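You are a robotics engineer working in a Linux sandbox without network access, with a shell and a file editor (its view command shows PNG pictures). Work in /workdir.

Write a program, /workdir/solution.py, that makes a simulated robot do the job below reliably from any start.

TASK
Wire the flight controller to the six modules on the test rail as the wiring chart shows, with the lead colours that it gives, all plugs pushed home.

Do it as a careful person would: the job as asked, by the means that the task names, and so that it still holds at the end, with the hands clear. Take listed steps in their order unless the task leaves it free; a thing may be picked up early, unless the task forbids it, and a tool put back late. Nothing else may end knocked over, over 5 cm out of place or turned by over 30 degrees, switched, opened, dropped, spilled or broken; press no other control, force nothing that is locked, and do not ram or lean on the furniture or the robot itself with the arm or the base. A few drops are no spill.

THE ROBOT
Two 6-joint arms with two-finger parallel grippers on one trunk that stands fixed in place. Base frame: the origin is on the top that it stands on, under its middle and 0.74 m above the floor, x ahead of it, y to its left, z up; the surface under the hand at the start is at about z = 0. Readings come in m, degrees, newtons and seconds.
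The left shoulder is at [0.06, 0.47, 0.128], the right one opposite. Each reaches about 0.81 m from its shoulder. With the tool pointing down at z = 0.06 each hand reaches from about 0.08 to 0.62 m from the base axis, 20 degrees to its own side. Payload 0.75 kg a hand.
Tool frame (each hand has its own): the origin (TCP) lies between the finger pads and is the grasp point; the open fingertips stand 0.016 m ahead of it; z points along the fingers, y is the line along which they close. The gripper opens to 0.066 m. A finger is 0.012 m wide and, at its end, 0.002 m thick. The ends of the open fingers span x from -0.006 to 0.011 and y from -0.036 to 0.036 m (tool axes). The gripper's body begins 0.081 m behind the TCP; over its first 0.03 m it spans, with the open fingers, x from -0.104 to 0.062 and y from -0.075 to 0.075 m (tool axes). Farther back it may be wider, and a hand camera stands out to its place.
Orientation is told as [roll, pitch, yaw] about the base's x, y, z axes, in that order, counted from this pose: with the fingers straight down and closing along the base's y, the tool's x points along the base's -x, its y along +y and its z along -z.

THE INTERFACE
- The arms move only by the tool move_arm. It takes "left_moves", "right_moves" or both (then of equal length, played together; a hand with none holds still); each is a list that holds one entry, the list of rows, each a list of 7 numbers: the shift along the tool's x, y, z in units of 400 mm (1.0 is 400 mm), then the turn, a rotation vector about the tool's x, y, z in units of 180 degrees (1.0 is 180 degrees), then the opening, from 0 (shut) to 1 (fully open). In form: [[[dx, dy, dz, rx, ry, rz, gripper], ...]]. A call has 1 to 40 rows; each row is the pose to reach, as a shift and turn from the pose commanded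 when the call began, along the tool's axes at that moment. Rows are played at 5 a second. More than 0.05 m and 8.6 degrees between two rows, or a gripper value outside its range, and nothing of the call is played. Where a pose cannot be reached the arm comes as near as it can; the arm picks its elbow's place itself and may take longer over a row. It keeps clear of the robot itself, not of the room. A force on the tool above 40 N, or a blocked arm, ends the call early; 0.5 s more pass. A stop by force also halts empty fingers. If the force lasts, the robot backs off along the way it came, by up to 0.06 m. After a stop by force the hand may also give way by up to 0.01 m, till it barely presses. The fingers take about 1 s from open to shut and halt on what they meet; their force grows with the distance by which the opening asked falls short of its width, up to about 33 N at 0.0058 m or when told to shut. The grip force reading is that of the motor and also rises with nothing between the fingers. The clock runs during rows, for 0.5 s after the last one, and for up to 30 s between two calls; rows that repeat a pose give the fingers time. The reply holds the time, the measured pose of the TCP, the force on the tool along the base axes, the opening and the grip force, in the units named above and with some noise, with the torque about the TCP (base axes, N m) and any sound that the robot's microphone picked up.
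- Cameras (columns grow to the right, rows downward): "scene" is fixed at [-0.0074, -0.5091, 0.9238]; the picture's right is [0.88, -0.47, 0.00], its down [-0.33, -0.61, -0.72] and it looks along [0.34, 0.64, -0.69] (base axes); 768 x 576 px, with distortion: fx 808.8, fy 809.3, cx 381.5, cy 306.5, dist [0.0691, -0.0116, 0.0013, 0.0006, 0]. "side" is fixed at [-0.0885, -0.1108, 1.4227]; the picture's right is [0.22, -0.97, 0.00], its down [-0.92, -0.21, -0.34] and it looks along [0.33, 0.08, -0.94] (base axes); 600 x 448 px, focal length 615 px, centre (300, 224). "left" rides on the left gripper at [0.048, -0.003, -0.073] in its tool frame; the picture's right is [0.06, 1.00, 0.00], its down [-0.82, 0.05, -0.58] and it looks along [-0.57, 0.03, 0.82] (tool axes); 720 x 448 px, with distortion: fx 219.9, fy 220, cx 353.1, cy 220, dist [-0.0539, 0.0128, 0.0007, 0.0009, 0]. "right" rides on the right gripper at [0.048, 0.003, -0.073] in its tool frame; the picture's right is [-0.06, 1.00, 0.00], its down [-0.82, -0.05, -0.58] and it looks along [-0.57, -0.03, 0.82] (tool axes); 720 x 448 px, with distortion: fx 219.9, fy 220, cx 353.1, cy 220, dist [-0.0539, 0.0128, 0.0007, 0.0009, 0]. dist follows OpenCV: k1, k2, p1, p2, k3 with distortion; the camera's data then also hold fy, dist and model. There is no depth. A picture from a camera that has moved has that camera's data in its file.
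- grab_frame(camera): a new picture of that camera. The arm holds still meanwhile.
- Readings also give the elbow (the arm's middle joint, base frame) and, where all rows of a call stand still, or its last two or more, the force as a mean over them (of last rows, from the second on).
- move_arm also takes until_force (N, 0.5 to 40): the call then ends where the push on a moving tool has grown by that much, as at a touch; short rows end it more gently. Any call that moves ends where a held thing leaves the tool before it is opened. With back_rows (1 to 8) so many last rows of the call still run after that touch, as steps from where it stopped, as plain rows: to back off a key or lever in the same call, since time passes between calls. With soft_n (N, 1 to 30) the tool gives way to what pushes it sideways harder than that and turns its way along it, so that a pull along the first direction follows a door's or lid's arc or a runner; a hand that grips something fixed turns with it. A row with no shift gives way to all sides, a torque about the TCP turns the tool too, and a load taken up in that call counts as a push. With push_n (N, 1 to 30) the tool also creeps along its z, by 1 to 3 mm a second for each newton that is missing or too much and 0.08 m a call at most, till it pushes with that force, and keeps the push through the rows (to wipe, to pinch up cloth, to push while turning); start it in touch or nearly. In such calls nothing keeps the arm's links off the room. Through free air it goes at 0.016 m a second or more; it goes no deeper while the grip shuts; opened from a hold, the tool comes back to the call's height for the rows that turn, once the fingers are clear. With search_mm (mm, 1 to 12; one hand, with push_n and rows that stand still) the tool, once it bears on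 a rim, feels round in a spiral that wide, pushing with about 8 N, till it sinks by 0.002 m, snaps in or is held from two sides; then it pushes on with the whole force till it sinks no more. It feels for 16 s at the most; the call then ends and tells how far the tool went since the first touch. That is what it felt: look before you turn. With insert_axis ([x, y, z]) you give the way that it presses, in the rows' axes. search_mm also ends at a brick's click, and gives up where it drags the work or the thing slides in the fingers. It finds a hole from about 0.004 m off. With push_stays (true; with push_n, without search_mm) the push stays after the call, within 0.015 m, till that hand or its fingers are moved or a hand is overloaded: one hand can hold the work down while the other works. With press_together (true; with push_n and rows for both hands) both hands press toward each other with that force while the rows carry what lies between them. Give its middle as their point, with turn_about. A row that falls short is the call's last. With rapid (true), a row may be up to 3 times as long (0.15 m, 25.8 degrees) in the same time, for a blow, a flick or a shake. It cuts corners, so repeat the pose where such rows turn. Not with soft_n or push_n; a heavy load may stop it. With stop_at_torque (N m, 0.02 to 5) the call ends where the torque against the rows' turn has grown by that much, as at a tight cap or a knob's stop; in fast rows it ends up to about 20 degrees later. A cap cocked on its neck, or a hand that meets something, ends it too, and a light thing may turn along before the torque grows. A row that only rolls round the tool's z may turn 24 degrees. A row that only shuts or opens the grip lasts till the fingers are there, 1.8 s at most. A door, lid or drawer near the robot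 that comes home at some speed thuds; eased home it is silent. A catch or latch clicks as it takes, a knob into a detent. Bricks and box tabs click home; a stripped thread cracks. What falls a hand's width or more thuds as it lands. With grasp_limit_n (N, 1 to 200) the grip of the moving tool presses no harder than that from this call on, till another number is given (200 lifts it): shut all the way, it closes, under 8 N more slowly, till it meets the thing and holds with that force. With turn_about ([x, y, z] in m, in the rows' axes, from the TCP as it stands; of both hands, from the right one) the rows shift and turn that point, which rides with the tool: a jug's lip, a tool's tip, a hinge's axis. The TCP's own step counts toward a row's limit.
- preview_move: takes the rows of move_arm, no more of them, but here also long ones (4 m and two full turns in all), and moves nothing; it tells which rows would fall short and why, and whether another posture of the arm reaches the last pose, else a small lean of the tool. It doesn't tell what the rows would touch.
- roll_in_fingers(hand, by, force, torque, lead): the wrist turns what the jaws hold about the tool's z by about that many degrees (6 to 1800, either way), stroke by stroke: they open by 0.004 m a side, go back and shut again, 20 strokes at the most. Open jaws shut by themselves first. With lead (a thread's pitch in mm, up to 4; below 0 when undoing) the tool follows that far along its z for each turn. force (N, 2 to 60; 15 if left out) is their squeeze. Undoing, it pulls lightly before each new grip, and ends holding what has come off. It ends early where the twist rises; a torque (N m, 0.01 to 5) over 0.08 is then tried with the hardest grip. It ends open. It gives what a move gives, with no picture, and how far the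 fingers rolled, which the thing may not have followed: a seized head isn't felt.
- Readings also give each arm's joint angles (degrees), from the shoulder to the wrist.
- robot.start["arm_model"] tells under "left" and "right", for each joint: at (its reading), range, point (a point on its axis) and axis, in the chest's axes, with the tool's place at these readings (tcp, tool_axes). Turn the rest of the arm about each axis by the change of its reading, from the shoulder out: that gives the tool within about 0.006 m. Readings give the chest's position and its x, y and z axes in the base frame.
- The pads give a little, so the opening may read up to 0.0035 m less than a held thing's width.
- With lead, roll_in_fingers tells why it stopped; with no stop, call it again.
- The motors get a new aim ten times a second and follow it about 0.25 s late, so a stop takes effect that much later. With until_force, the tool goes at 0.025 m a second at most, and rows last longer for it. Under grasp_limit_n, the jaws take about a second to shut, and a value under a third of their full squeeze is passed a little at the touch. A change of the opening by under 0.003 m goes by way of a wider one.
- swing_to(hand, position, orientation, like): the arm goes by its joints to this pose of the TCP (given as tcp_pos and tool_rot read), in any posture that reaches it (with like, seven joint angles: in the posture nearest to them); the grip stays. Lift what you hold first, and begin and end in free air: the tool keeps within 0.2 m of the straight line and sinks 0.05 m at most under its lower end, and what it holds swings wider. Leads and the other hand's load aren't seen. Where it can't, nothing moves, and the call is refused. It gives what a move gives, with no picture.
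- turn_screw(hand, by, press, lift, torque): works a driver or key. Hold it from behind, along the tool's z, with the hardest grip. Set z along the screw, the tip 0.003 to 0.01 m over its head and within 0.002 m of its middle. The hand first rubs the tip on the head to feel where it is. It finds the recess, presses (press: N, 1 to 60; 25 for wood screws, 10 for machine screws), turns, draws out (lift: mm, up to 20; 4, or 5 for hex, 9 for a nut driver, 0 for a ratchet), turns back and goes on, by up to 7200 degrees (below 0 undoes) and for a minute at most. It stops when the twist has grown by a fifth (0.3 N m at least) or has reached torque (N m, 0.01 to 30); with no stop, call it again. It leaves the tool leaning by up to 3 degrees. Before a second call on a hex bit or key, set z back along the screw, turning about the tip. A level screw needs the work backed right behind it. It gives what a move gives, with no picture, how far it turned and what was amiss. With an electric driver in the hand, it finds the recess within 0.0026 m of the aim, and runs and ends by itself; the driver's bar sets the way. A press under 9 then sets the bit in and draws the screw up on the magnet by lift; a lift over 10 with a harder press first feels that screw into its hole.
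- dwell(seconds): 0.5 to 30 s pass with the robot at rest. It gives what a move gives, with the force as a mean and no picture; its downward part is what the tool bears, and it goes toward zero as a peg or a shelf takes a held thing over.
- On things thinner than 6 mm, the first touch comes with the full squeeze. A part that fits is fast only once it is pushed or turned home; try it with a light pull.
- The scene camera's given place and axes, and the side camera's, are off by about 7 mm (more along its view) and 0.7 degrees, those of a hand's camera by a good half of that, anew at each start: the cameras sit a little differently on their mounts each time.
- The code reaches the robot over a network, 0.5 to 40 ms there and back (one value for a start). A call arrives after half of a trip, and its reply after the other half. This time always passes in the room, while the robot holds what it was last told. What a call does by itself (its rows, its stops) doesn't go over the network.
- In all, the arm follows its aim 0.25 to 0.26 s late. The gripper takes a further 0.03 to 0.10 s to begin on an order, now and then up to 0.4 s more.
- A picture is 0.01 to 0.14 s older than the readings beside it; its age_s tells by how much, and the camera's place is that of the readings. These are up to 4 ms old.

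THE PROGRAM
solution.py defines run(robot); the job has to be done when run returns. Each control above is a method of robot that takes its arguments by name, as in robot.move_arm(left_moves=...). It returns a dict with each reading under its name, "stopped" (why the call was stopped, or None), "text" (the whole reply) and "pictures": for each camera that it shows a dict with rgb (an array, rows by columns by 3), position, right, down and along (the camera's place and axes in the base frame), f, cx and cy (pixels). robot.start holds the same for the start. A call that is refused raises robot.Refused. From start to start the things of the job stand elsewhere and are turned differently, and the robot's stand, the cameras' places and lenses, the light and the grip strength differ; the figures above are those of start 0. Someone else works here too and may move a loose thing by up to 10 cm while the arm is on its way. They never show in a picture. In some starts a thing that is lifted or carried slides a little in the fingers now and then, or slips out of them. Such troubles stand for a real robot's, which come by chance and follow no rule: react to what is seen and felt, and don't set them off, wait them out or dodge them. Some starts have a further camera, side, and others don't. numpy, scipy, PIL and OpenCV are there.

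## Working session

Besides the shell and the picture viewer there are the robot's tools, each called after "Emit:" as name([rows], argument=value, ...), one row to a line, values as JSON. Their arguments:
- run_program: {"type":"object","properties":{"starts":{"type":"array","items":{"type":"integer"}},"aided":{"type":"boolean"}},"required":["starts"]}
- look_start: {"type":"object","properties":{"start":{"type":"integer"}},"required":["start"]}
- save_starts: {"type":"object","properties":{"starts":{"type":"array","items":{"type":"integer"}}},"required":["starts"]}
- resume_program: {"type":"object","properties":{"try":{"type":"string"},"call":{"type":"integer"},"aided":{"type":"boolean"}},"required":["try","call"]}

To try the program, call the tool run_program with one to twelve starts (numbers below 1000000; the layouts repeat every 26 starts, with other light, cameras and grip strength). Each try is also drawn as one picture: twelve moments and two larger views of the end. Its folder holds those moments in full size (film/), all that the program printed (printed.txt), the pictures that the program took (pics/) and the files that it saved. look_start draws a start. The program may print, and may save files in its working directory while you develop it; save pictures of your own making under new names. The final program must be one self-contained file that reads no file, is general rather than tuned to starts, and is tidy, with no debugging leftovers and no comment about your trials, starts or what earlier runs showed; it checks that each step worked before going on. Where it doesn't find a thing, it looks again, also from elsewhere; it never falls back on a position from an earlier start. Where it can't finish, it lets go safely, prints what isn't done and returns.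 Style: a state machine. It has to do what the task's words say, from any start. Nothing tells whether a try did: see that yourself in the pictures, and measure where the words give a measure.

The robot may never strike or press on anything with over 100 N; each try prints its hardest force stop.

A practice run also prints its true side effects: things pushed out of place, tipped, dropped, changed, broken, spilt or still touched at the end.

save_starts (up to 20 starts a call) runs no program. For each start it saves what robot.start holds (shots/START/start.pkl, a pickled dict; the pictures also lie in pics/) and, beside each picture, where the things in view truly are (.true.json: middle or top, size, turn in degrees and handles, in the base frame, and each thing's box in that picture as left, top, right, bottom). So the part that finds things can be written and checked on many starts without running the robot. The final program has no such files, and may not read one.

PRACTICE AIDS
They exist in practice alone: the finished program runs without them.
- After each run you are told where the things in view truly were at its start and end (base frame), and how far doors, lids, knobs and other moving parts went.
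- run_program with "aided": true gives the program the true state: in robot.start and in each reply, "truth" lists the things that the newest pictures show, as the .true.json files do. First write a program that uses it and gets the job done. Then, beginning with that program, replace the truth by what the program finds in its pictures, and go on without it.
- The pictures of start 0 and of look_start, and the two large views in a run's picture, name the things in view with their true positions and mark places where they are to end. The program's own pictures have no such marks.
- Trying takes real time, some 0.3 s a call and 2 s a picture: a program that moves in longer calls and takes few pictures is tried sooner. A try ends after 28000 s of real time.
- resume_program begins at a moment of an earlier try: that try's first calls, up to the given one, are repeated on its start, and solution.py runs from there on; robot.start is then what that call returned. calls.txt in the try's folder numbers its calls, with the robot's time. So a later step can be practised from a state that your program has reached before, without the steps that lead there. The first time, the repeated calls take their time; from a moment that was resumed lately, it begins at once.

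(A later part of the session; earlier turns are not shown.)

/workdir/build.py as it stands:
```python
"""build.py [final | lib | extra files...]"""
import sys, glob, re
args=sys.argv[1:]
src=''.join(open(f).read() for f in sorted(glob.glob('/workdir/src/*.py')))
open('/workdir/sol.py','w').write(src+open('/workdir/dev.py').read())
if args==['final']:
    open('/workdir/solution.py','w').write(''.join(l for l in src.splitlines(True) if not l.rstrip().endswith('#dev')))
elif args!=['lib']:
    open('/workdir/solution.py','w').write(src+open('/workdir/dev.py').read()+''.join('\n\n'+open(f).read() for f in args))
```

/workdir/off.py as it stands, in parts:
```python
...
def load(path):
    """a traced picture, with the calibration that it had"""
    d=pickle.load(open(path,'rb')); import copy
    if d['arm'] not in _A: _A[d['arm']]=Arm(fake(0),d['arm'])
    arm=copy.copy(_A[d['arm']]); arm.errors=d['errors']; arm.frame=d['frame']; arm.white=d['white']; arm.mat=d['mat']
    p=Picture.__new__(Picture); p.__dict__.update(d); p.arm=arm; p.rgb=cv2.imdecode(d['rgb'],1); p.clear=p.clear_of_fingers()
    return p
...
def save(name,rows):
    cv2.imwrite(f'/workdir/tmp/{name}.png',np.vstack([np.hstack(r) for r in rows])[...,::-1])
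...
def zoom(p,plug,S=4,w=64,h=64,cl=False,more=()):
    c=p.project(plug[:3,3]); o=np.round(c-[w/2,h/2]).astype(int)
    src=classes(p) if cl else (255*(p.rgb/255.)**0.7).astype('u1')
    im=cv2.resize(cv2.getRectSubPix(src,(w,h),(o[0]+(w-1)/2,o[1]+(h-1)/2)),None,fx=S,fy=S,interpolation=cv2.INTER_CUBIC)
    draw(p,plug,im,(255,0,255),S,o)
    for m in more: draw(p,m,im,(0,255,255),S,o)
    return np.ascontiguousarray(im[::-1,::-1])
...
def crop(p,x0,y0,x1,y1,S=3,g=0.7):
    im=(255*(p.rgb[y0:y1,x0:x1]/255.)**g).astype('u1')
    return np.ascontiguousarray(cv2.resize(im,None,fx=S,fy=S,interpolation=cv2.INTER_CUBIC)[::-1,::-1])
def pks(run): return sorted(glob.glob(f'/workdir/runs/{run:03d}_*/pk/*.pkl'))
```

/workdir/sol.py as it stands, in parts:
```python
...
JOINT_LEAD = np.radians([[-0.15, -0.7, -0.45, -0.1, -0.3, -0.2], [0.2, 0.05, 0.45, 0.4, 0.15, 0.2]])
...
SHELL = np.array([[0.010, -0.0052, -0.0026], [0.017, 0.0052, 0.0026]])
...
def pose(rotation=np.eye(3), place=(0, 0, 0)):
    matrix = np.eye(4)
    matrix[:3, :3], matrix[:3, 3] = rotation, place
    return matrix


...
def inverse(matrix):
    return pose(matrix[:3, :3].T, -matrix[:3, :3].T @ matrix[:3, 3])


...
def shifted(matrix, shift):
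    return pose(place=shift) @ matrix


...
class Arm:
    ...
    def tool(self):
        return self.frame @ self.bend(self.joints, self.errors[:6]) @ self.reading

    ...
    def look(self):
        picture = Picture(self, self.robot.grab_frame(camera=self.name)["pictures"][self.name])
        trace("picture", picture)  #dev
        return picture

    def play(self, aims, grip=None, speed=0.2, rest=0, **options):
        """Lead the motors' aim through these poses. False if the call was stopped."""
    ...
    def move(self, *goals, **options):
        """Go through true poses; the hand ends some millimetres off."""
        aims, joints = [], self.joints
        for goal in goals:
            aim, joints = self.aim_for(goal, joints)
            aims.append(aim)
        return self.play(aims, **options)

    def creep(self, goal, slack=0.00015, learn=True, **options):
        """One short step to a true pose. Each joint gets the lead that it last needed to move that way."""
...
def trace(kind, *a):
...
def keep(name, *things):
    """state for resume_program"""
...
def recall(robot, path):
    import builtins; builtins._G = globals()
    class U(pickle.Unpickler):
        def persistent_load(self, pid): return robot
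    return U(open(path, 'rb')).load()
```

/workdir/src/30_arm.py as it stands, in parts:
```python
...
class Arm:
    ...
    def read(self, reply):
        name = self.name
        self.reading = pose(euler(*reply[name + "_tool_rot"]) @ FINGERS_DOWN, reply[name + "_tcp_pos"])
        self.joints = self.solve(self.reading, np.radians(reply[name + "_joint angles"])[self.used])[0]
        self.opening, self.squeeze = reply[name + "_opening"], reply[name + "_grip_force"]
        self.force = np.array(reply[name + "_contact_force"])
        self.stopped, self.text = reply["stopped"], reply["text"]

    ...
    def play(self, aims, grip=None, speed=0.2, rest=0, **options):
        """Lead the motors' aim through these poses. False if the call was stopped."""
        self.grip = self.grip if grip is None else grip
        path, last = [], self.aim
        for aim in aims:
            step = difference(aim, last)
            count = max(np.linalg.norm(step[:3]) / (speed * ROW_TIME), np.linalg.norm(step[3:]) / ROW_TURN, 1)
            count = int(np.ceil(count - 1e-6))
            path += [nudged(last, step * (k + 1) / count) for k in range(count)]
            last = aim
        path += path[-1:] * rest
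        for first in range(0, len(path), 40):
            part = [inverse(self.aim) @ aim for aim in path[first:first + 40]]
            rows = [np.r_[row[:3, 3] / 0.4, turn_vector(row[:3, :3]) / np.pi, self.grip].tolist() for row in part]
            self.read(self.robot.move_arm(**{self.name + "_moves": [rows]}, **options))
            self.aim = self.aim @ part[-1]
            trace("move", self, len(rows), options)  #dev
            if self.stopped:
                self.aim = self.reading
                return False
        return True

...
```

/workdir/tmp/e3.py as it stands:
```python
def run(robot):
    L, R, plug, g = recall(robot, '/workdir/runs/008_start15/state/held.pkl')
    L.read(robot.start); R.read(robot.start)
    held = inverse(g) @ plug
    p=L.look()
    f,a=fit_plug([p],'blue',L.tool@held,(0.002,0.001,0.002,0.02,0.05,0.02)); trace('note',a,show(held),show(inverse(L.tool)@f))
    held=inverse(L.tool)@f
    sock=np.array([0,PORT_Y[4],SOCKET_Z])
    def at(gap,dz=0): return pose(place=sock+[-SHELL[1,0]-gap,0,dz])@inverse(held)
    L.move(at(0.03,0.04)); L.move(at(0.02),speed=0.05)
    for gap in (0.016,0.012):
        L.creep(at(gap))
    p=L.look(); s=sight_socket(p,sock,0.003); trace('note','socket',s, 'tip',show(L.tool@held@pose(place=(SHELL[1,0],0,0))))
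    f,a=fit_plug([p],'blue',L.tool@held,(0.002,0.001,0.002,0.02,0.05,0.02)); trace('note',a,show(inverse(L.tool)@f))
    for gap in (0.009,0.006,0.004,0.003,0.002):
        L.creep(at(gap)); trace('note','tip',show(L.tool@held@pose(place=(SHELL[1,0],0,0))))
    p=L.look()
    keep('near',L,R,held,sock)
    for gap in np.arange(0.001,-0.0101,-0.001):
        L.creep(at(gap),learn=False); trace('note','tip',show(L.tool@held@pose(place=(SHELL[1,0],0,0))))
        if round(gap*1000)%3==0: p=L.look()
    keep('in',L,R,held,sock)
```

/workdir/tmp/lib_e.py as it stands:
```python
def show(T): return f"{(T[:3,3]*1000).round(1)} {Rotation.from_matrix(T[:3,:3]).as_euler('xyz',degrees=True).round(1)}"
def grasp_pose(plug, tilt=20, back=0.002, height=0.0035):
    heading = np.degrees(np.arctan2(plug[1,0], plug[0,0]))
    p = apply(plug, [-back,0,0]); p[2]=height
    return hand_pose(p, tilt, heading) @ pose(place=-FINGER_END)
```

Emit:
resume_program(try="008_start15", call=80)

```text
start 15: the program crashed; ended at 129 s after 9 calls; force stops 0; side effects: blue signal lead a is still touched; picture: runs/009_start15/film.png
truly, at the start (base frame, m): blue signal lead middle [0.256, 0.217, 0.002]; blue signal plug middle [0.358, 0.236, 0.005], turned -92.0 degrees; blue signal plug middle [0.357, 0.192, 0.005], turned -92.0 degrees; yellow signal lead middle [0.256, -0.034, 0.002]; yellow signal plug middle [0.356, -0.006, 0.005], turned -86.0 degrees; yellow signal plug middle [0.359, -0.049, 0.005], turned -86.0 degrees; green signal lead middle [0.311, 0.454, 0.002]; green signal plug middle [0.414, 0.46, 0.005], turned -99.0 degrees; green signal plug middle [0.408, 0.417, 0.005], turned -99.0 degrees; white signal lead middle [0.28, 0.051, 0.002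]; white signal plug middle [0.378, 0.085, 0.005], turned -83.0 degrees; white signal plug middle [0.383, 0.041, 0.005], turned -83.0 degrees; orange signal lead middle [0.342, 0.271, 0.002]; orange signal plug middle [0.44, 0.295, 0.005], turned -83.0 degrees; orange signal plug middle [0.445, 0.252, 0.005], turned -83.0 degrees; red signal lead middle [0.332, 0.142, 0.002]
truly, at the end (base frame, m): blue signal lead middle [0.317, 0.18, 0.005]; blue signal plug middle [0.413, 0.236, 0.011], turned -90.0 degrees; blue signal plug middle [0.399, 0.194, 0.005], turned -38.0 degrees; yellow signal lead middle [0.256, -0.034, 0.002]; yellow signal plug middle [0.356, -0.006, 0.005], turned -86.0 degrees; yellow signal plug middle [0.359, -0.049, 0.005], turned -86.0 degrees; green signal lead middle [0.311, 0.454, 0.002]; green signal plug middle [0.414, 0.46, 0.005], turned -99.0 degrees; green signal plug middle [0.408, 0.417, 0.005], turned -99.0 degrees; white signal lead middle [0.28, 0.051, 0.002]; white signal plug middle [0.378, 0.085, 0.005], turned -83.0 degrees; white signal plug middle [0.383, 0.041, 0.005], turned -83.0 degrees; orange signal lead middle [0.34, 0.271, 0.002]; orange signal plug middle [0.44, 0.295, 0.005], turned -83.0 degrees; orange signal plug middle [0.443, 0.252, 0.005], turned -83.0 degrees; red signal lead middle [0.332, 0.142, 0.002]
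Traceback (most recent call last):
  File "solution.py", line 796, in run
    L.creep(at(gap)); trace('note','tip',show(L.tool@held@pose(place=(SHELL[1,0],0,0))))
    ~~~~~~~^^^^^^^^^
  File "solution.py", line 298, in creep
    if not self.play([self.chain(aimed)[0]], **{"speed": 0.02, **options}):
           ~~~~~~~~~^^^^^^^^^^^^^^^^^^^^^^^^^^^^^^^^^^^^^^^^^^^^^^^^^^^^^^
  File "solution.py", line 265, in play
    self.read(self.robot.move_arm(**{self.name + "_moves": [rows]}, **options))
              ~~~~~~~~~~~~~~~~~~~^^^^^^^^^^^^^^^^^^^^^^^^^^^^^^^^^^^^^^^^^^^^^
Refused: -7.0193685285511265 is not a number from -3.75 to 3.75
```

```bash
cd /workdir && cat runs/009_start15/log.txt; cat runs/008_start15/calls.txt | tail -3; head -3 runs/009_start15/calls.txt;  tail -3 runs/009_start15/calls.txt
```

```text
1 pic left
# 0.907270185649395 [ 0.7  0.  15.5] [ 177.6  -20.2 -180. ] [-2.3  0.6 20.4] [ 178.3  -19.6 -179.8]
2 mv l n3 [-56.1 -44.3  78.8] [  1.8 -19.7  -0.5] e[ 0.9 -3.4  1.5] F[-4.3  3.6 -0.2] op13.4 sq23.8  
3 mv l n5 [-45.9 -45.4  40.9] [  1.2 -19.8  -0.1] e[-0.2  1.7 -4.2] F[ 0.5 -0.9  2.4] op13.4 sq23.8  
4 mv l n2 [-42.9 -44.9  38.3] [  2.  -19.4  -0.5] e[ 2.8 -1.   1.1] F[-6.2  5.3 -0.6] op13.4 sq24.5  
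5 mv l n1 [-37.2 -43.5  39.9] [  1.8 -19.3  -0. ] e[ 2.8 -1.4  0.2] F[-4.4  5.1 -0.3] op13.4 sq24.2  
6 pic left
# socket None tip [-11.3 -42.2  21.4] [0.  0.3 0.3]
# 0.9031801477074622 [-2.1  0.8 20.7] [ 178.5  -17.  -179.2]
7 mv l n1 [-33.9 -46.9  40. ] [  1.6 -19.5  -0.4] e[ 6.6 -6.6  0.4] F[-3.2  2.4 -0.7] op13.4 sq23.7  
# tip [ -7.9 -45.8  21.6] [-0.1  0.  -0.1]
8 mv l n3 [-62.7  42.7  25.1] [  1.8 -19.4  -0.5] e[-187.7  733.2  -34.4] F[ 4.4 -4.2 -1.8] op13.4 sq23.7  
# tip [-36.8  43.9   6.6] [ 0.1  0.2 -0.1]
78 119.2 s grab_frame
79 120.6 s move_arm
80 120.6 s grab_frame
1 1.4 s move_arm
2 3.2 s move_arm
3 3.2 s grab_frame
86 126.4 s grab_frame
87 128.2 s move_arm
88 129.4 s move_arm
```

```bash
cd /workdir && python3 - <<'EOF'
s=open('src/30_arm.py').read()
s=s.replace("self.aim = self.aim @ part[-1]","self.aim = path[first + len(rows) - 1]")
open('src/30_arm.py','w').write(s)
s=open('tmp/e3.py').read()
s=s.replace("    held=inverse(L.tool)@f\n","    held=shifted(held,[0,0.0005,0])\n").replace("    held = inverse(g) @ plug\n","    held = inverse(g) @ plug\n    u,_,v=np.linalg.svd(L.aim[:3,:3]); trace('note',_-1); L.aim[:3,:3]=u@v\n")
open('tmp/e3.py','w').write(s)
EOF
python3 build.py tmp/lib_e.py tmp/e3.py
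```

```text
(no output)
```

Emit:
resume_program(try="008_start15", call=80)

```text
start 15: the program ran to its end; ended at 141 s after 28 calls; force stops 0; side effects: blue signal lead a is still touched; picture: runs/010_start15/film.png
truly, at the start (base frame, m): blue signal lead middle [0.256, 0.217, 0.002]; blue signal plug middle [0.358, 0.236, 0.005], turned -92.0 degrees; blue signal plug middle [0.357, 0.192, 0.005], turned -92.0 degrees; yellow signal lead middle [0.256, -0.034, 0.002]; yellow signal plug middle [0.356, -0.006, 0.005], turned -86.0 degrees; yellow signal plug middle [0.359, -0.049, 0.005], turned -86.0 degrees; green signal lead middle [0.311, 0.454, 0.002]; green signal plug middle [0.414, 0.46, 0.005], turned -99.0 degrees; green signal plug middle [0.408, 0.417, 0.005], turned -99.0 degrees; white signal lead middle [0.28, 0.051, 0.002]; white signal plug middle [0.378, 0.085, 0.005], turned -83.0 degrees; white signal plug middle [0.383, 0.041, 0.005], turned -83.0 degrees; orange signal lead middle [0.342, 0.271, 0.002]; orange signal plug middle [0.44, 0.295, 0.005], turned -83.0 degrees; orange signal plug middle [0.445, 0.252, 0.005], turned -83.0 degrees; red signal lead middle [0.332, 0.142, 0.002]
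truly, at the end (base frame, m): blue signal lead middle [0.35, 0.128, 0.008]; blue signal plug middle [0.458, 0.148, 0.021], turned -90.0 degrees; blue signal plug middle [0.397, 0.197, 0.006], turned -23.0 degrees; yellow signal lead middle [0.256, -0.034, 0.002]; yellow signal plug middle [0.356, -0.006, 0.005], turned -86.0 degrees; yellow signal plug middle [0.359, -0.049, 0.005], turned -86.0 degrees; green signal lead middle [0.311, 0.454, 0.002]; green signal plug middle [0.414, 0.46, 0.005], turned -99.0 degrees; green signal plug middle [0.408, 0.417, 0.005], turned -99.0 degrees; white signal lead middle [0.28, 0.051, 0.002]; white signal plug middle [0.378, 0.085, 0.005], turned -83.0 degrees; white signal plug middle [0.383, 0.041, 0.005], turned -83.0 degrees; orange signal lead middle [0.34, 0.271, 0.002]; orange signal plug middle [0.44, 0.295, 0.005], turned -83.0 degrees; orange signal plug middle [0.443, 0.252, 0.005], turned -83.0 degrees; red signal lead middle [0.332, 0.141, 0.002]
```

```bash
cd /workdir && cat runs/010_start15/log.txt; python3 - <<'EOF'
from off import *
P=[load(f) for f in pks(10)]
ims=[crop(p,300,150,410,270,3) for p in P[1:7]]
save('a',[ims[:3],ims[3:]])
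EOF
```

```text
# [0.00905922 0.00726795 0.00359339]
1 pic left
# 0.9085507050156593 [ 0.7  0.  15.5] [ 177.6  -20.2 -180. ] [-2.5  0.5 20.7] [ 178.3  -19.6 -179.5]
2 mv l n3 [-52.3 -43.4  75. ] [  2.3 -20.   -0.9] e[ 1.1 -2.3  1.9] F[-3.7  4.5 -0.2] op13.1 sq23.7  
3 mv l n5 [-41.  -46.5  37.6] [  2.2 -20.3  -1. ] e[-1.   2.7 -3.6] F[ 0.5 -1.8  2.6] op13.1 sq24.2  
4 mv l n2 [-36.8 -43.7  35.2] [  2.7 -20.1  -1.1] e[ 1.4 -0.9  0.8] F[-4.7  4.6 -1.5] op13.1 sq23.1  
5 mv l n1 [-34.7 -45.3  35.2] [  2.6 -20.   -0.8] e[ 1.5 -0.7  0.7] F[-3.9  4.2 -0.4] op13.1 sq24.2  
6 pic left
# socket None tip [-13.  -44.2  20.4] [0.1 0.2 0.1]
# 0.9036889508366586 [-1.2  0.7 19.2] [ 178.5  -18.  -179.9]
7 mv l n2 [-30.5 -45.3  35.5] [  2.3 -20.1  -1.1] e[ 2.3 -1.9  1.2] F[-4.   3.4  0.6] op13.1 sq24.0  
# tip [ -8.8 -44.4  20.7] [-0.2  0.  -0.3]
8 mv l n1 [-27.6 -44.6  36.2] [  2.6 -20.2  -0.9] e[ 1.9 -0.5  0.7] F[-3.8  5.5  0.9] op13.1 sq24.0  
# tip [ -5.9 -43.5  21.4] [ 0.1 -0.1  0. ]
9 mv l n1 [-26.8 -44.2  35.6] [  2.6 -20.   -0.8] e[ 2.2 -1.6  0.7] F[-4.2  5.4  0.1] op13.1 sq23.6  
# tip [ -5.1 -43.1  20.7] [0.1 0.1 0.1]
10 mv l n1 [-24.  -45.9  35.6] [  2.5 -20.1  -0.9] e[ 1.7 -0.8  1. ] F[-4.7  5.6 -0.5] op13.1 sq23.9  
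# tip [ -2.4 -44.8  20.8] [-0.  0. -0.]
11 mv l n2 [-23.1 -44.3  35.3] [  2.5 -20.   -0.7] e[-0.1  1.   4.5] F[ 3.6 -3.9 -0.5] op13.1 sq24.1  
# tip [ -1.5 -43.1  20.4] [-0.   0.1  0.2]
12 pic left
# kept near call 12
13 mv l n3 [-22.5 -45.4  35.3] [  2.2 -20.2  -0.9] e[ 2.5 -3.1 10. ] F[-1.2  1.7 -2.5] op13.1 sq24.2  
# tip [ -0.8 -44.4  20.5] [-0.3 -0.1 -0.1]
14 mv l n3 [-22.8 -45.   35.4] [  2.4 -20.1  -0.8] e[2.8 0.8 1.5] F[-2.1  2.  -1. ] op13.1 sq23.8  
# tip [ -1.1 -43.9  20.6] [-0.1  0.   0.1]
15 pic left
16 mv l n1 [-22.9 -44.4  35.6] [  2.6 -20.1  -0.9] e[4.  0.2 1.4] F[-4.4  3.8 -0.6] op13.1 sq24.1  
# tip [ -1.3 -43.3  20.8] [0.1 0.  0. ]
17 mv l n1 [-22.5 -44.4  35.6] [  2.5 -19.8  -1. ] e[ 3.3 -0.6  0.9] F[-6.   5.3  1. ] op13.1 sq24.2  
# tip [ -0.9 -43.3  20.7] [-0.   0.3 -0.1]
18 mv l n1 [-21.3 -44.9  35.5] [  2.7 -19.7  -1. ] e[4.3 0.7 1.4] F[-6.8  5.9  1.2] op13.1 sq24.0  
# tip [  0.3 -43.8  20.5] [ 0.2  0.4 -0. ]
19 pic left
20 mv l n1 [-20.6 -45.3  35.6] [  2.6 -19.8  -0.9] e[ 5.8 -0.9  1.7] F[-8.2  5.   1.9] op13.1 sq23.9  
# tip [  1.  -44.2  20.6] [0.1 0.3 0. ]
21 mv l n1 [-20.5 -45.3  35.6] [  2.6 -19.8  -0.9] e[ 6.7 -0.9  1.7] F[-11.7   8.4   3.5] op13.1 sq24.0  
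# tip [  1.1 -44.2  20.6] [0.1 0.3 0. ]
22 mv l n1 [-20.4 -45.3  35.6] [  2.6 -19.8  -0.9] e[ 7.6 -0.9  1.7] F[-12.8  10.5   2.8] op13.1 sq24.5  
# tip [  1.2 -44.2  20.6] [0.1 0.3 0. ]
23 pic left
24 mv l n1 [-20.3 -45.3  35.5] [  2.6 -19.8  -0.9] e[ 8.5 -0.9  1.8] F[-13.7  11.6   4.5] op13.1 sq24.6  
# tip [  1.3 -44.2  20.5] [0.1 0.3 0. ]
25 mv l n1 [-20.1 -45.4  34.8] [  2.7 -19.7  -0.7] e[ 9.4 -0.9  2.5] F[-15.8  12.3   6. ] op13.1 sq24.2  
# tip [  1.5 -44.2  19.9] [0.2 0.4 0.3]
26 mv l n1 [-20.  -45.3  34.7] [  2.7 -19.6  -0.7] e[10.2 -0.9  2.5] F[-17.2  11.3   4.9] op13.1 sq24.3  
# tip [  1.6 -44.1  19.8] [0.2 0.5 0.3]
27 pic left
28 mv l n1 [-18.5 -45.1  34.4] [  2.8 -19.5  -0.5] e[ 9.7 -1.1  2.8] F[-16.2  11.    5.3] op13.1 sq23.6  
# tip [  3.  -43.8  19.4] [0.2 0.6 0.4]
# kept in call 28
```

View /workdir/tmp/a.png

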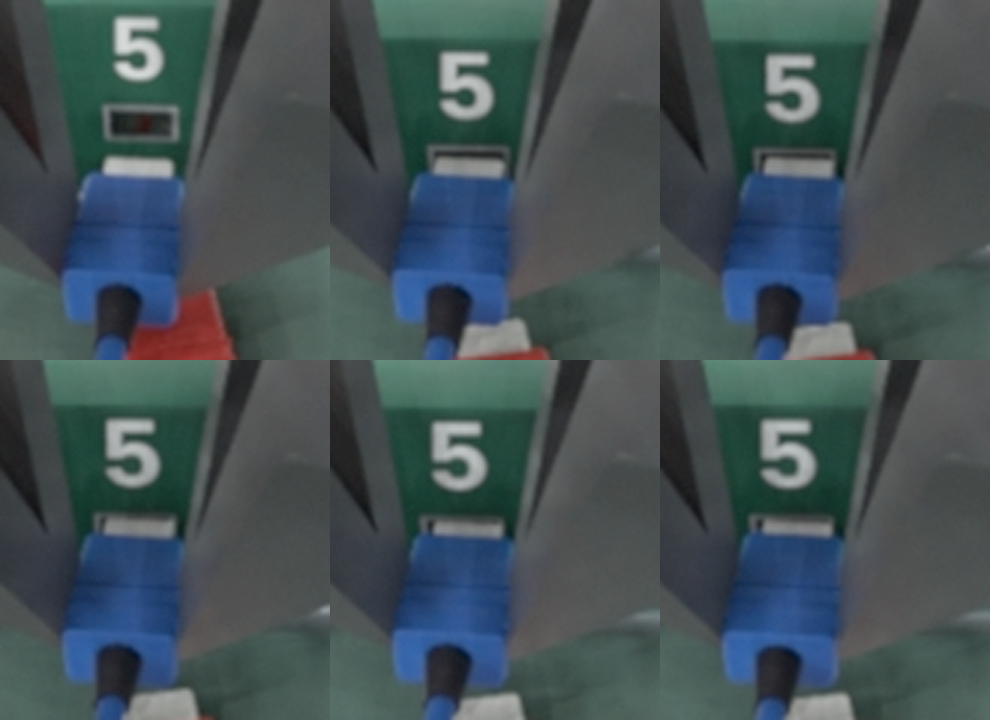

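```bash
cd /workdir && cat > tmp/e4.py <<'EOF'
def run(robot):
    L, R, held, sock = recall(robot, '/workdir/runs/010_start15/state/near.pkl')
    L.read(robot.start); R.read(robot.start); L.lead=JOINT_LEAD.copy()
    def at(gap,dy=0,dz=0): return pose(place=sock+[-SHELL[1,0]-gap,dy,dz])@inverse(held)
    def tip(): trace('note','tip',show(L.tool@held@pose(place=(SHELL[1,0],0,0))))
    axis=(L.tool[:3,:3].T@[1,0,0]).tolist()
    L.play([L.aim],rest=1,push_n=15,search_mm=3,insert_axis=axis); tip()
    L.look()
    L.aim=L.reading
    L.play([L.aim],rest=1); tip()
    L.look()
    keep('in',L,R,held,sock)
EOF
python3 build.py tmp/lib_e.py tmp/e4.py
```

```text
(no output)
```

Emit:
resume_program(try="010_start15", call=92)

```text
start 15: the program ran to its end; ended at 136 s after 4 calls; force stops 0; side effects: blue signal lead a is still touched; picture: runs/011_start15/film.png
truly, at the start (base frame, m): blue signal lead middle [0.256, 0.217, 0.002]; blue signal plug middle [0.358, 0.236, 0.005], turned -92.0 degrees; blue signal plug middle [0.357, 0.192, 0.005], turned -92.0 degrees; yellow signal lead middle [0.256, -0.034, 0.002]; yellow signal plug middle [0.356, -0.006, 0.005], turned -86.0 degrees; yellow signal plug middle [0.359, -0.049, 0.005], turned -86.0 degrees; green signal lead middle [0.311, 0.454, 0.002]; green signal plug middle [0.414, 0.46, 0.005], turned -99.0 degrees; green signal plug middle [0.408, 0.417, 0.005], turned -99.0 degrees; white signal lead middle [0.28, 0.051, 0.002]; white signal plug middle [0.378, 0.085, 0.005], turned -83.0 degrees; white signal plug middle [0.383, 0.041, 0.005], turned -83.0 degrees; orange signal lead middle [0.342, 0.271, 0.002]; orange signal plug middle [0.44, 0.295, 0.005], turned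 -83.0 degrees; orange signal plug middle [0.445, 0.252, 0.005], turned -83.0 degrees; red signal lead middle [0.332, 0.142, 0.002]
truly, at the end (base frame, m): blue signal lead middle [0.356, 0.128, 0.009]; blue signal plug middle [0.462, 0.148, 0.022], turned -90.0 degrees; blue signal plug middle [0.399, 0.199, 0.006], turned -19.0 degrees; yellow signal lead middle [0.256, -0.034, 0.002]; yellow signal plug middle [0.356, -0.006, 0.005], turned -86.0 degrees; yellow signal plug middle [0.359, -0.049, 0.005], turned -86.0 degrees; green signal lead middle [0.311, 0.454, 0.002]; green signal plug middle [0.414, 0.46, 0.005], turned -99.0 degrees; green signal plug middle [0.408, 0.417, 0.005], turned -99.0 degrees; white signal lead middle [0.28, 0.051, 0.002]; white signal plug middle [0.378, 0.085, 0.005], turned -83.0 degrees; white signal plug middle [0.383, 0.041, 0.005], turned -83.0 degrees; orange signal lead middle [0.34, 0.271, 0.002]; orange signal plug middle [0.44, 0.295, 0.005], turned -83.0 degrees; orange signal plug middle [0.443, 0.252, 0.005], turned -83.0 degrees; red signal lead middle [0.332, 0.141, 0.002]
```

```bash
cd /workdir && cat runs/011_start15/log.txt; tail -5 runs/011_start15/calls.txt; python3 - <<'EOF'
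from off import *
P=[load(f) for f in pks(11)]
ims=[crop(p,300,150,410,270,3) for p in P]
save('a',[ims])
EOF
```

```text
1 mv l n2 [-14.1 -44.6  36.1] [  2.6 -19.   -1. ] e[-9.   1.3  3.7] F[-1.3 -0.4  1.9] op13.4 sq24.0 {'push_n': 15, 'search_mm': 3, 'insert_axis': [-0.9376237831853657, -0.0006203726041440513, 0.3476510554320142]} the left tool went since the first touch: [0.0062, 0.0004, 0.0001] | heard: snap | stopped in row 2 (left hand): it sank and bears again, or is held from two sides; the commanded pose is now the measured one
# tip [  7.3 -43.5  20.8] [ 0.1  1.2 -0.2]
2 pic left
3 mv l n2 [-14.1 -44.6  36.2] [  2.6 -19.   -1. ] e[ 0.   0.  -0.1] F[-0.8 -0.2  0.6] op13.4 sq24.1  
# tip [  7.3 -43.5  20.9] [ 0.1  1.2 -0.2]
4 pic left
# kept in call 4
92 131.0 s grab_frame
93 134.6 s move_arm
94 134.6 s grab_frame
95 135.6 s move_arm
96 135.6 s grab_frame
```

View /workdir/tmp/a.png

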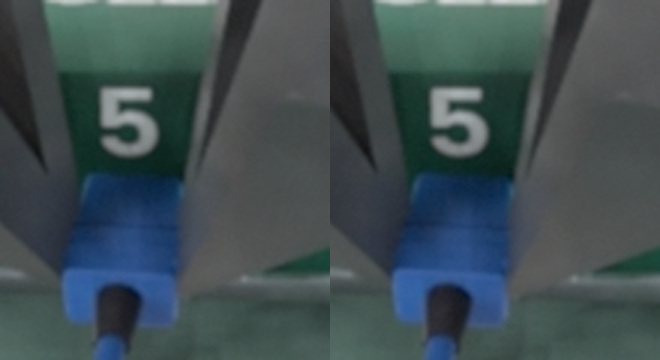

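```bash
cd /workdir && cat > tmp/e5.py <<'EOF'
def run(robot):
    L, R, held, sock = recall(robot, '/workdir/runs/011_start15/state/in.pkl')
    L.read(robot.start); R.read(robot.start); L.lead=JOINT_LEAD.copy()
    def at(gap,dy=0,dz=0): return pose(place=sock+[-SHELL[1,0]-gap,dy,dz])@inverse(held)
    def tip(*a): trace('note',*a,'tip',show(L.tool@held@pose(place=(SHELL[1,0],0,0))))
    for k in range(7):
        L.play([shifted(L.aim,[-0.002,0,0])],rest=1); tip()
    L.look()
    for dy,dz in [(1.5,0),(0,1.5),(0,-1.5),(-1.5,-1.5),(2.5,0),(0,2.5),(0,-2.5)]:
        L.move(at(0.012,dy/1000,dz/1000),speed=0.03)
        for gap in (0.007,0.004): L.creep(at(gap,dy/1000,dz/1000),learn=False)
        tip('try',dy,dz)
        axis=(L.tool[:3,:3].T@[1,0,0]).round(3).tolist()
        L.play([L.aim],rest=1,push_n=15,search_mm=4,insert_axis=axis); tip()
        L.look()
        L.aim=L.reading
        L.play([shifted(L.aim,[-0.018,0,0])],speed=0.02); tip()
EOF
python3 build.py tmp/lib_e.py tmp/e5.py
```

```text
(no output)
```

Emit:
resume_program(try="011_start15", call=96)

```text
start 15: the program ran to its end; ended at 268 s after 50 calls; force stops 0; side effects: blue signal lead a is still touched; blue signal lead is still touched; picture: runs/012_start15/film.png
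truly, at the start (base frame, m): blue signal lead middle [0.256, 0.217, 0.002]; blue signal plug middle [0.358, 0.236, 0.005], turned -92.0 degrees; blue signal plug middle [0.357, 0.192, 0.005], turned -92.0 degrees; yellow signal lead middle [0.256, -0.034, 0.002]; yellow signal plug middle [0.356, -0.006, 0.005], turned -86.0 degrees; yellow signal plug middle [0.359, -0.049, 0.005], turned -86.0 degrees; green signal lead middle [0.311, 0.454, 0.002]; green signal plug middle [0.414, 0.46, 0.005], turned -99.0 degrees; green signal plug middle [0.408, 0.417, 0.005], turned -99.0 degrees; white signal lead middle [0.28, 0.051, 0.002]; white signal plug middle [0.378, 0.085, 0.005], turned -83.0 degrees; white signal plug middle [0.383, 0.041, 0.005], turned -83.0 degrees; orange signal lead middle [0.342, 0.271, 0.002]; orange signal plug middle [0.44, 0.295, 0.005], turned -83.0 degrees; orange signal plug middle [0.445, 0.252, 0.005], turned -83.0 degrees; red signal lead middle [0.332, 0.142, 0.002]
truly, at the end (base frame, m): blue signal lead middle [0.466, 0.141, 0.056]; blue signal plug middle [0.53, 0.18, 0.046], turned -87.0 degrees; blue signal plug middle [0.408, 0.222, 0.007], turned -81.0 degrees; yellow signal lead middle [0.256, -0.034, 0.002]; yellow signal plug middle [0.356, -0.006, 0.005], turned -86.0 degrees; yellow signal plug middle [0.359, -0.049, 0.005], turned -86.0 degrees; green signal lead middle [0.311, 0.454, 0.002]; green signal plug middle [0.414, 0.46, 0.005], turned -99.0 degrees; green signal plug middle [0.408, 0.417, 0.005], turned -99.0 degrees; white signal lead middle [0.28, 0.051, 0.002]; white signal plug middle [0.378, 0.085, 0.005], turned -83.0 degrees; white signal plug middle [0.383, 0.041, 0.005], turned -83.0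 degrees; orange signal lead middle [0.34, 0.271, 0.002]; orange signal plug middle [0.44, 0.295, 0.005], turned -83.0 degrees; orange signal plug middle [0.443, 0.252, 0.005], turned -83.0 degrees; red signal lead middle [0.332, 0.141, 0.002]
```

```bash
cd /workdir && sed "s/{'push_n.*}//" runs/012_start15/log.txt; tail -45 runs/012_start15/calls.txt | tr '\n' ';'; python3 - <<'EOF'
from off import *
P=[load(f) for f in pks(12)]
ims=[crop(p,300,150,410,270,3) for p in P]
save('a',[ims[:4],ims[4:]])
EOF
```

```text
1 mv l n2 [-14.  -44.7  36. ] [  2.6 -18.9  -0.9] e[-2.1  0.1  0.1] F[ 3.4 -3.   0.9] op13.4 sq23.7  
# tip [  7.4 -43.6  20.7] [ 0.1  1.2 -0.1]
2 mv l n2 [-14.1 -44.7  35.9] [  2.7 -19.1  -0.9] e[-4.   0.1  0.2] F[ 5.6 -4.1  2.9] op13.4 sq24.3  
# tip [  7.3 -43.6  20.7] [ 0.2  1.  -0. ]
3 mv l n2 [-14.3 -44.5  35.8] [  2.5 -19.5  -1.1] e[-5.9 -0.1  0.3] F[ 8.7 -7.3  0.9] op13.4 sq24.8  
# tip [  7.3 -43.5  20.8] [-0.   0.6 -0.3]
4 mv l n2 [-14.5 -44.3  35.7] [  2.5 -19.6  -1.1] e[-7.7 -0.3  0.4] F[11.5 -8.7 -0.1] op13.4 sq23.8  
# tip [  7.1 -43.3  20.7] [-0.   0.5 -0.3]
5 mv l n2 [-15.5 -43.7  35.9] [  2.5 -19.7  -1.1] e[-8.7 -0.9  0.2] F[12.4 -8.7 -0.6] op13.4 sq24.2  
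# tip [  6.1 -42.7  20.9] [-0.   0.4 -0.3]
6 mv l n2 [-16.6 -43.3  35.7] [  2.4 -19.8  -1.2] e[-9.6 -1.3  0.4] F[13.2 -9.8 -1.9] op13.4 sq24.1  
# tip [  5.  -42.4  20.8] [-0.1  0.3 -0.4]
7 mv l n2 [-17.6 -43.3  36. ] [  2.4 -19.9  -1.2] e[-10.6  -1.3   0.1] F[13.4 -9.5 -0.6] op13.4 sq24.0  
# tip [  4.1 -42.4  21.1] [-0.1  0.2 -0.3]
8 pic left
9 mv l n2 [-33.8 -43.8  30.9] [  3.  -19.4  -1.2] e[-0.6 -0.2  8.1] F[ 5.7 -5.4 -2.7] op13.4 sq23.9  heard: pop
10 mv l n3 [-28.7 -43.2  34.3] [  2.2 -20.3  -0.4] e[ 4.1 -2.2 10.3] F[-0.8  0.2 -1.9] op13.4 sq23.9  
11 mv l n2 [-26.  -43.7  37.3] [  2.1 -20.2  -0.9] e[ 1.7 -0.3  0.1] F[-3.5  3.6 -1. ] op13.4 sq24.1  
# try 1.5 0 tip [ -4.2 -42.8  22.5] [-0.4 -0.1 -0.1]
12 mv l n2 [-13.9 -44.6  35.8] [  3.3 -17.9  -1.7] e[-10.2   0.6   1.5] F[-0.2  1.6  0.3] op13.4 sq23.7  the left tool went since the first touch: [0.0072, 0.0006, -0.0002] | heard: snap | stopped in row 2 (left hand): it sank and bears again, or is held from two sides; the commanded pose is now the measured one
# tip [  7.3 -43.5  20.2] [ 0.8  2.2 -0.6]
13 pic left
14 mv l n5 [-29.6 -45.8  32.9] [  3.6 -18.2  -1.9] e[-2.4  1.2  2.9] F[ 3.8 -5.2 -0.7] op13.4 sq24.4  heard: pop
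# tip [ -8.4 -44.7  17.4] [ 1.   1.9 -0.7]
15 mv l n1 [-34.4 -45.1  33.2] [  2.8 -19.7  -0.9] e[-0.  -0.4  7.3] F[ 5.3 -5.9 -0.8] op13.4 sq24.2  
16 mv l n4 [-28.1 -43.9  38.2] [  2.8 -20.3  -1.1] e[ 3.1 -2.  11.2] F[-0.4  0.7 -2.8] op13.4 sq24.0  
17 mv l n3 [-25.9 -44.4  40.1] [  2.4 -20.5  -1. ] e[ 1.9 -1.6 -1.1] F[-3.6  3.8  1.1] op13.4 sq23.6  
# try 0 1.5 tip [ -4.1 -43.4  25.4] [-0.1 -0.4 -0.1]
18 mv l n2 [-16.  -47.3  43. ] [  3.1 -17.7  -2.7] e[-7.7  1.4 -4.1] F[-2.5  1.2 -0.1] op13.4 sq24.7  the left tool went since the first touch: [0.0056, -0.0001, 0.0039] | stopped in row 2 (left hand): it sank and bears again, or is held from two sides; the commanded pose is now the measured one
# tip [  5.  -46.7  27.3] [ 0.5  2.5 -1.7]
19 pic left
20 mv l n5 [-32.3 -46.1  35.8] [  3.6 -17.2  -2.8] e[-1.8 -1.2  7.2] F[ 6.7 -5.5 -1.1] op13.4 sq24.3  
# tip [-11.4 -45.3  19.9] [ 1.1  2.9 -1.6]
21 mv l n1 [-33.2 -44.8  31.7] [  2.6 -20.   -0.9] e[-1.2 -0.8  5.9] F[ 4.5 -6.  -0.7] op13.4 sq24.1  
22 mv l n2 [-29.6 -44.   35.1] [  2.6 -20.3  -1. ] e[ 2.3 -1.5  0.8] F[-4.1  4.  -0.8] op13.4 sq24.1  
23 mv l n1 [-25.4 -43.9  37.3] [  2.4 -20.5  -0.9] e[ 1.1 -1.7 -1.4] F[-5.4  5.1 -0.1] op13.4 sq23.9  
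# try 0 -1.5 tip [ -3.6 -42.8  22.6] [-0.1 -0.4 -0. ]
24 mv l n2 [ -8.4 -44.3  44.8] [  2.2 -17.1  -2.5] e[-15.5  -1.2  -8.9] F[-3.4  3.   3.5] op13.4 sq23.4  the left tool went since the first touch: [0.0079, 0.0015, 0.0079] | stopped in row 2 (left hand): it sank and bears again, or is held from two sides; the commanded pose is now the measured one
# tip [ 12.5 -43.9  28.9] [-0.2  3.1 -1.7]
25 pic left
26 mv l n5 [-25.3 -43.7  36.7] [  2.9 -16.6  -3. ] e[-1.2 -0.6  8.1] F[ 6.4 -5.6 -2. ] op13.4 sq24.4  
# tip [ -4.6 -43.2  20.6] [ 0.5  3.6 -2. ]
27 mv l n2 [-30.5 -44.7  33. ] [  2.8 -20.1  -1.1] e[-3.9 -2.4  4.6] F[ 5.3 -5.   0.2] op13.4 sq23.7  
28 mv l n2 [-29.3 -44.7  33.8] [  2.7 -20.2  -1.1] e[ 2.  -2.3  2.1] F[-4.4  4.1  0. ] op13.4 sq24.2  
29 mv l n1 [-26.2 -45.4  36.4] [  2.4 -20.4  -1. ] e[ 1.9 -1.6 -0.5] F[-4.   4.  -0.8] op13.4 sq24.1  
# try -1.5 -1.5 tip [ -4.4 -44.4  21.7] [-0.1 -0.3 -0.1]
30 mv l n2 [ -8.8 -53.8  31.4] [  2.  -18.3  -4.3] e[-15.2   6.9   4.5] F[-6.3 -8.3 -2. ] op13.3 sq23.7  the left tool went since the first touch: [0.0044, -0.0062, -0.0038]
# tip [ 12.4 -54.2  15.9] [-0.5  1.9 -3.6]
31 pic left
32 mv l n5 [ -8.1 -33.8  32.5] [  2.6 -18.5  -2.3] e[-18.8 -20.   -1. ] F[ 3.2 -8.1 -1.2] op13.4 sq24.2  
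# tip [ 13.2 -33.2  17.1] [ 0.1  1.7 -1.4]
33 mv l n3 [ -9.2 -15.4  41.9] [  2.8 -21.    2. ] e[-25.1 -27.7  -2.6] F[ 5.6 -5.8 -1.7] op13.4 sq24.0  
34 mv l n2 [ -8.8 -15.6  43.7] [  2.7 -21.    2.5] e[-20.3 -29.9  -6.1] F[-8.9  5.1 -0.3] op13.4 sq23.6  
35 mv l n2 [ -8.6 -16.4  44.8] [  3.  -20.6   1.7] e[-16.7 -30.4  -7. ] F[-13.3   8.9   0.9] op13.3 sq24.5  
# try 2.5 0 tip [ 13.2 -14.1  30.2] [ 0.4 -0.5  2.8]
36 mv l n2 [ -8.6 -14.3  47.1] [  3.2 -20.5   1.8] e[-16.7 -32.5  -9.3] F[-7.2  3.  -1.3] op13.3 sq24.7  the left tool went since the first touch: [0.0, 0.0018, 0.0024]
# tip [ 13.1 -12.   32.5] [ 0.6 -0.4  2.9]
37 pic left
38 mv l n5 [-17.  -14.8  47.2] [  2.4 -21.2   2.6] e[-9.6  0.4 -0.1] F[ 4.8 -5.7 -1.8] op13.4 sq24.1  
# tip [  4.8 -12.4  32.8] [-0.2 -1.   3.5]
39 mv l n6 [-25.2 -44.8  50.5] [  0.8 -21.6   0.2] e[-8.8 -2.1 -9.9] F[-4.8  4.7 -1. ] op13.4 sq24.0  
40 mv l n2 [-22.1 -47.8  50.3] [  0.8 -21.6   0. ] e[ -7.2  -0.2 -10.4] F[-4.9  4.6  0.3] op13.4 sq24.5  
41 mv l n2 [-21.  -46.4  47.4] [  1.  -21.5   0. ] e[ -8.8   2.  -12.3] F[-0.6  1.   1.5] op13.4 sq24.0  
# try 0 2.5 tip [  1.1 -45.5  33.1] [-1.4 -1.3  0.4]
42 mv l n2 [ -7.7 -42.5  51.4] [  2.6 -17.3  -3. ] e[-21.7  -1.8 -16.3] F[-16.3  -1.3  -3.5] op13.4 sq24.5  the left tool went since the first touch: [0.0005, 0.0043, 0.0092]
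# tip [ 13.2 -42.1  35.6] [ 0.1  2.9 -2.1]
43 pic left
44 mv l n5 [ -7.5 -35.4  56. ] [  2.1 -19.3  -2.3] e[-18.3  -7.2  -4.5] F[ 0.5 -8.  -3.1] op13.4 sq24.2  
# tip [ 14.  -35.   40.9] [-0.4  0.9 -1.6]
45 mv l n4 [ -8.2 -33.3  55.6] [  1.1 -23.6   0.6] e[-26.4 -12.4 -20.3] F[-5.2 -2.6  9.9] op13.4 sq24.4  
46 mv l n2 [ -8.3 -33.3  55.5] [  1.  -23.7   0.8] e[-24.5 -11.1 -25.2] F[-11.    2.6  11.4] op13.3 sq24.2  
47 mv l n3 [ -8.  -33.5  55.7] [  1.6 -23.1  -0. ] e[-18.3 -14.6 -20.6] F[-22.2  11.3  11.4] op13.3 sq24.5  
# try 0 -2.5 tip [ 14.5 -32.4  42. ] [-0.9 -3.   0.6]
48 mv l n2 [ 87.2 -11.2  62.5] [  1.3 -24.5   3.6] e[-113.   -36.8  -27.3] F[-5.5  3.7  0.1] op13.2 sq23.8  the left tool went since the first touch: [0.0952, 0.0221, 0.0071]
# tip [109.9  -8.8  49.4] [-1.2 -4.3  4.1]
49 pic left
50 mv l n5 [ 70.2 -11.8  51.9] [  1.9 -23.5   3.8] e[-1.1  0.7 10.6] F[ 7.8 -5.9 -0.9] op13.2 sq23.4  
# tip [92.6 -9.1 38.3] [-0.6 -3.3  4.5]
102 141.2 s move_arm;103 142.2 s move_arm;104 142.2 s grab_frame;105 143.2 s move_arm;106 144.3 s move_arm;107 145.3 s move_arm;108 151.6 s move_arm;109 151.6 s grab_frame;110 153.2 s move_arm;111 153.9 s move_arm;112 155.2 s move_arm;113 156.4 s move_arm;114 172.2 s move_arm;115 172.3 s grab_frame;116 173.9 s move_arm;117 174.6 s move_arm;118 175.5 s move_arm;119 176.3 s move_arm;120 187.3 s move_arm;121 187.3 s grab_frame;122 188.8 s move_arm;123 189.8 s move_arm;124 190.7 s move_arm;125 191.5 s move_arm;126 209.4 s move_arm;127 209.4 s grab_frame;128 211.0 s move_arm;129 212.1 s move_arm;130 213.1 s move_arm;131 214.0 s move_arm;132 230.7 s move_arm;133 230.8 s grab_frame;134 232.3 s move_arm;135 234.1 s move_arm;136 235.0 s move_arm;137 235.9 s move_arm;138 251.9 s move_arm;139 251.9 s grab_frame;140 253.5 s move_arm;141 254.8 s move_arm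;142 255.7 s move_arm;143 256.9 s move_arm;144 266.4 s move_arm;145 266.4 s grab_frame;146 268.0 s move_arm;
```

View /workdir/tmp/a.png

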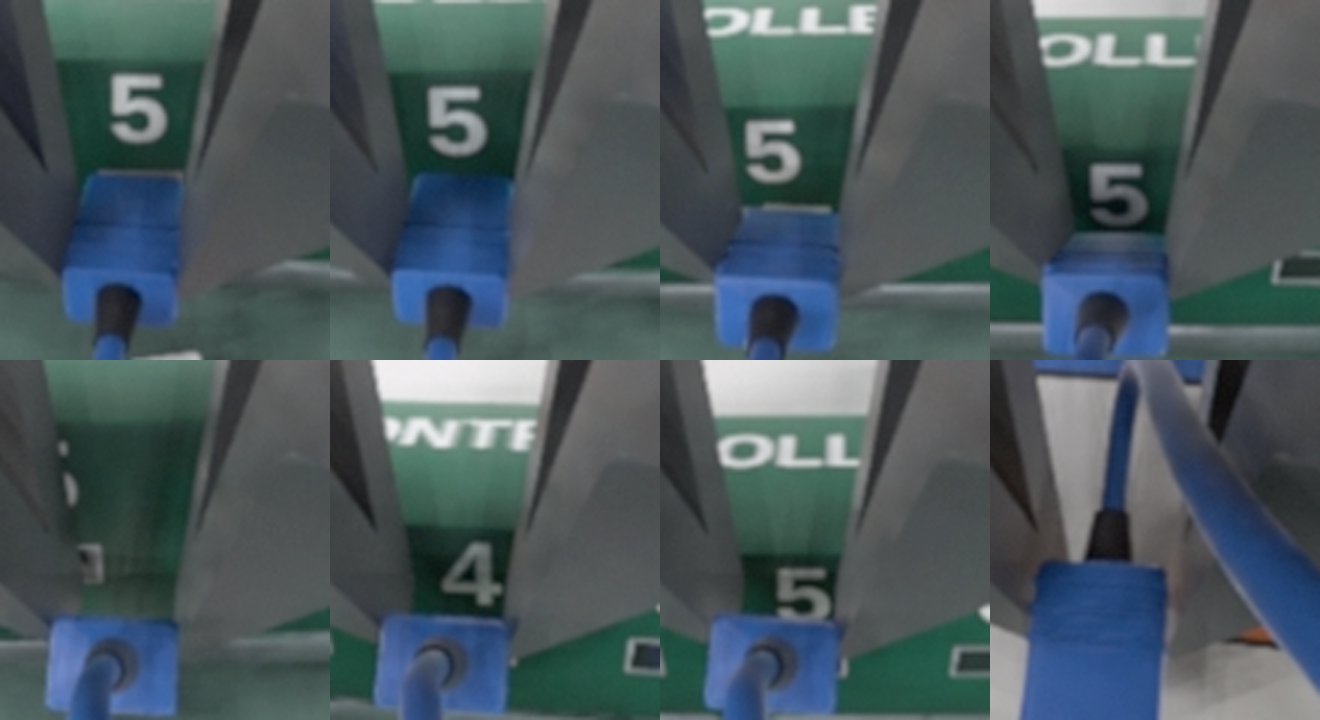

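```bash
cd /workdir && python3 build.py lib && python3 - <<'EOF'
from off import *
L,R,plug,g=recall(None,'runs/008_start15/state/held.pkl')
P=[load(f) for f in pks(8)]; Q=[load(f) for f in pks(10)]
held=inverse(P[4].tool)@plug; print(show(held)); held[1,3]=0.0006
items=[(P[1],plug),(P[2],plug),(P[3],plug),(Q[1],Q[1].tool@held)]
save('a',[[zoom(p,T,6,56,80,cl) for p,T in items] for cl in (0,1)])
EOF
```

```text
[ 0.8 -0.3 15.1] [177.7 -20.3 179.6]
```

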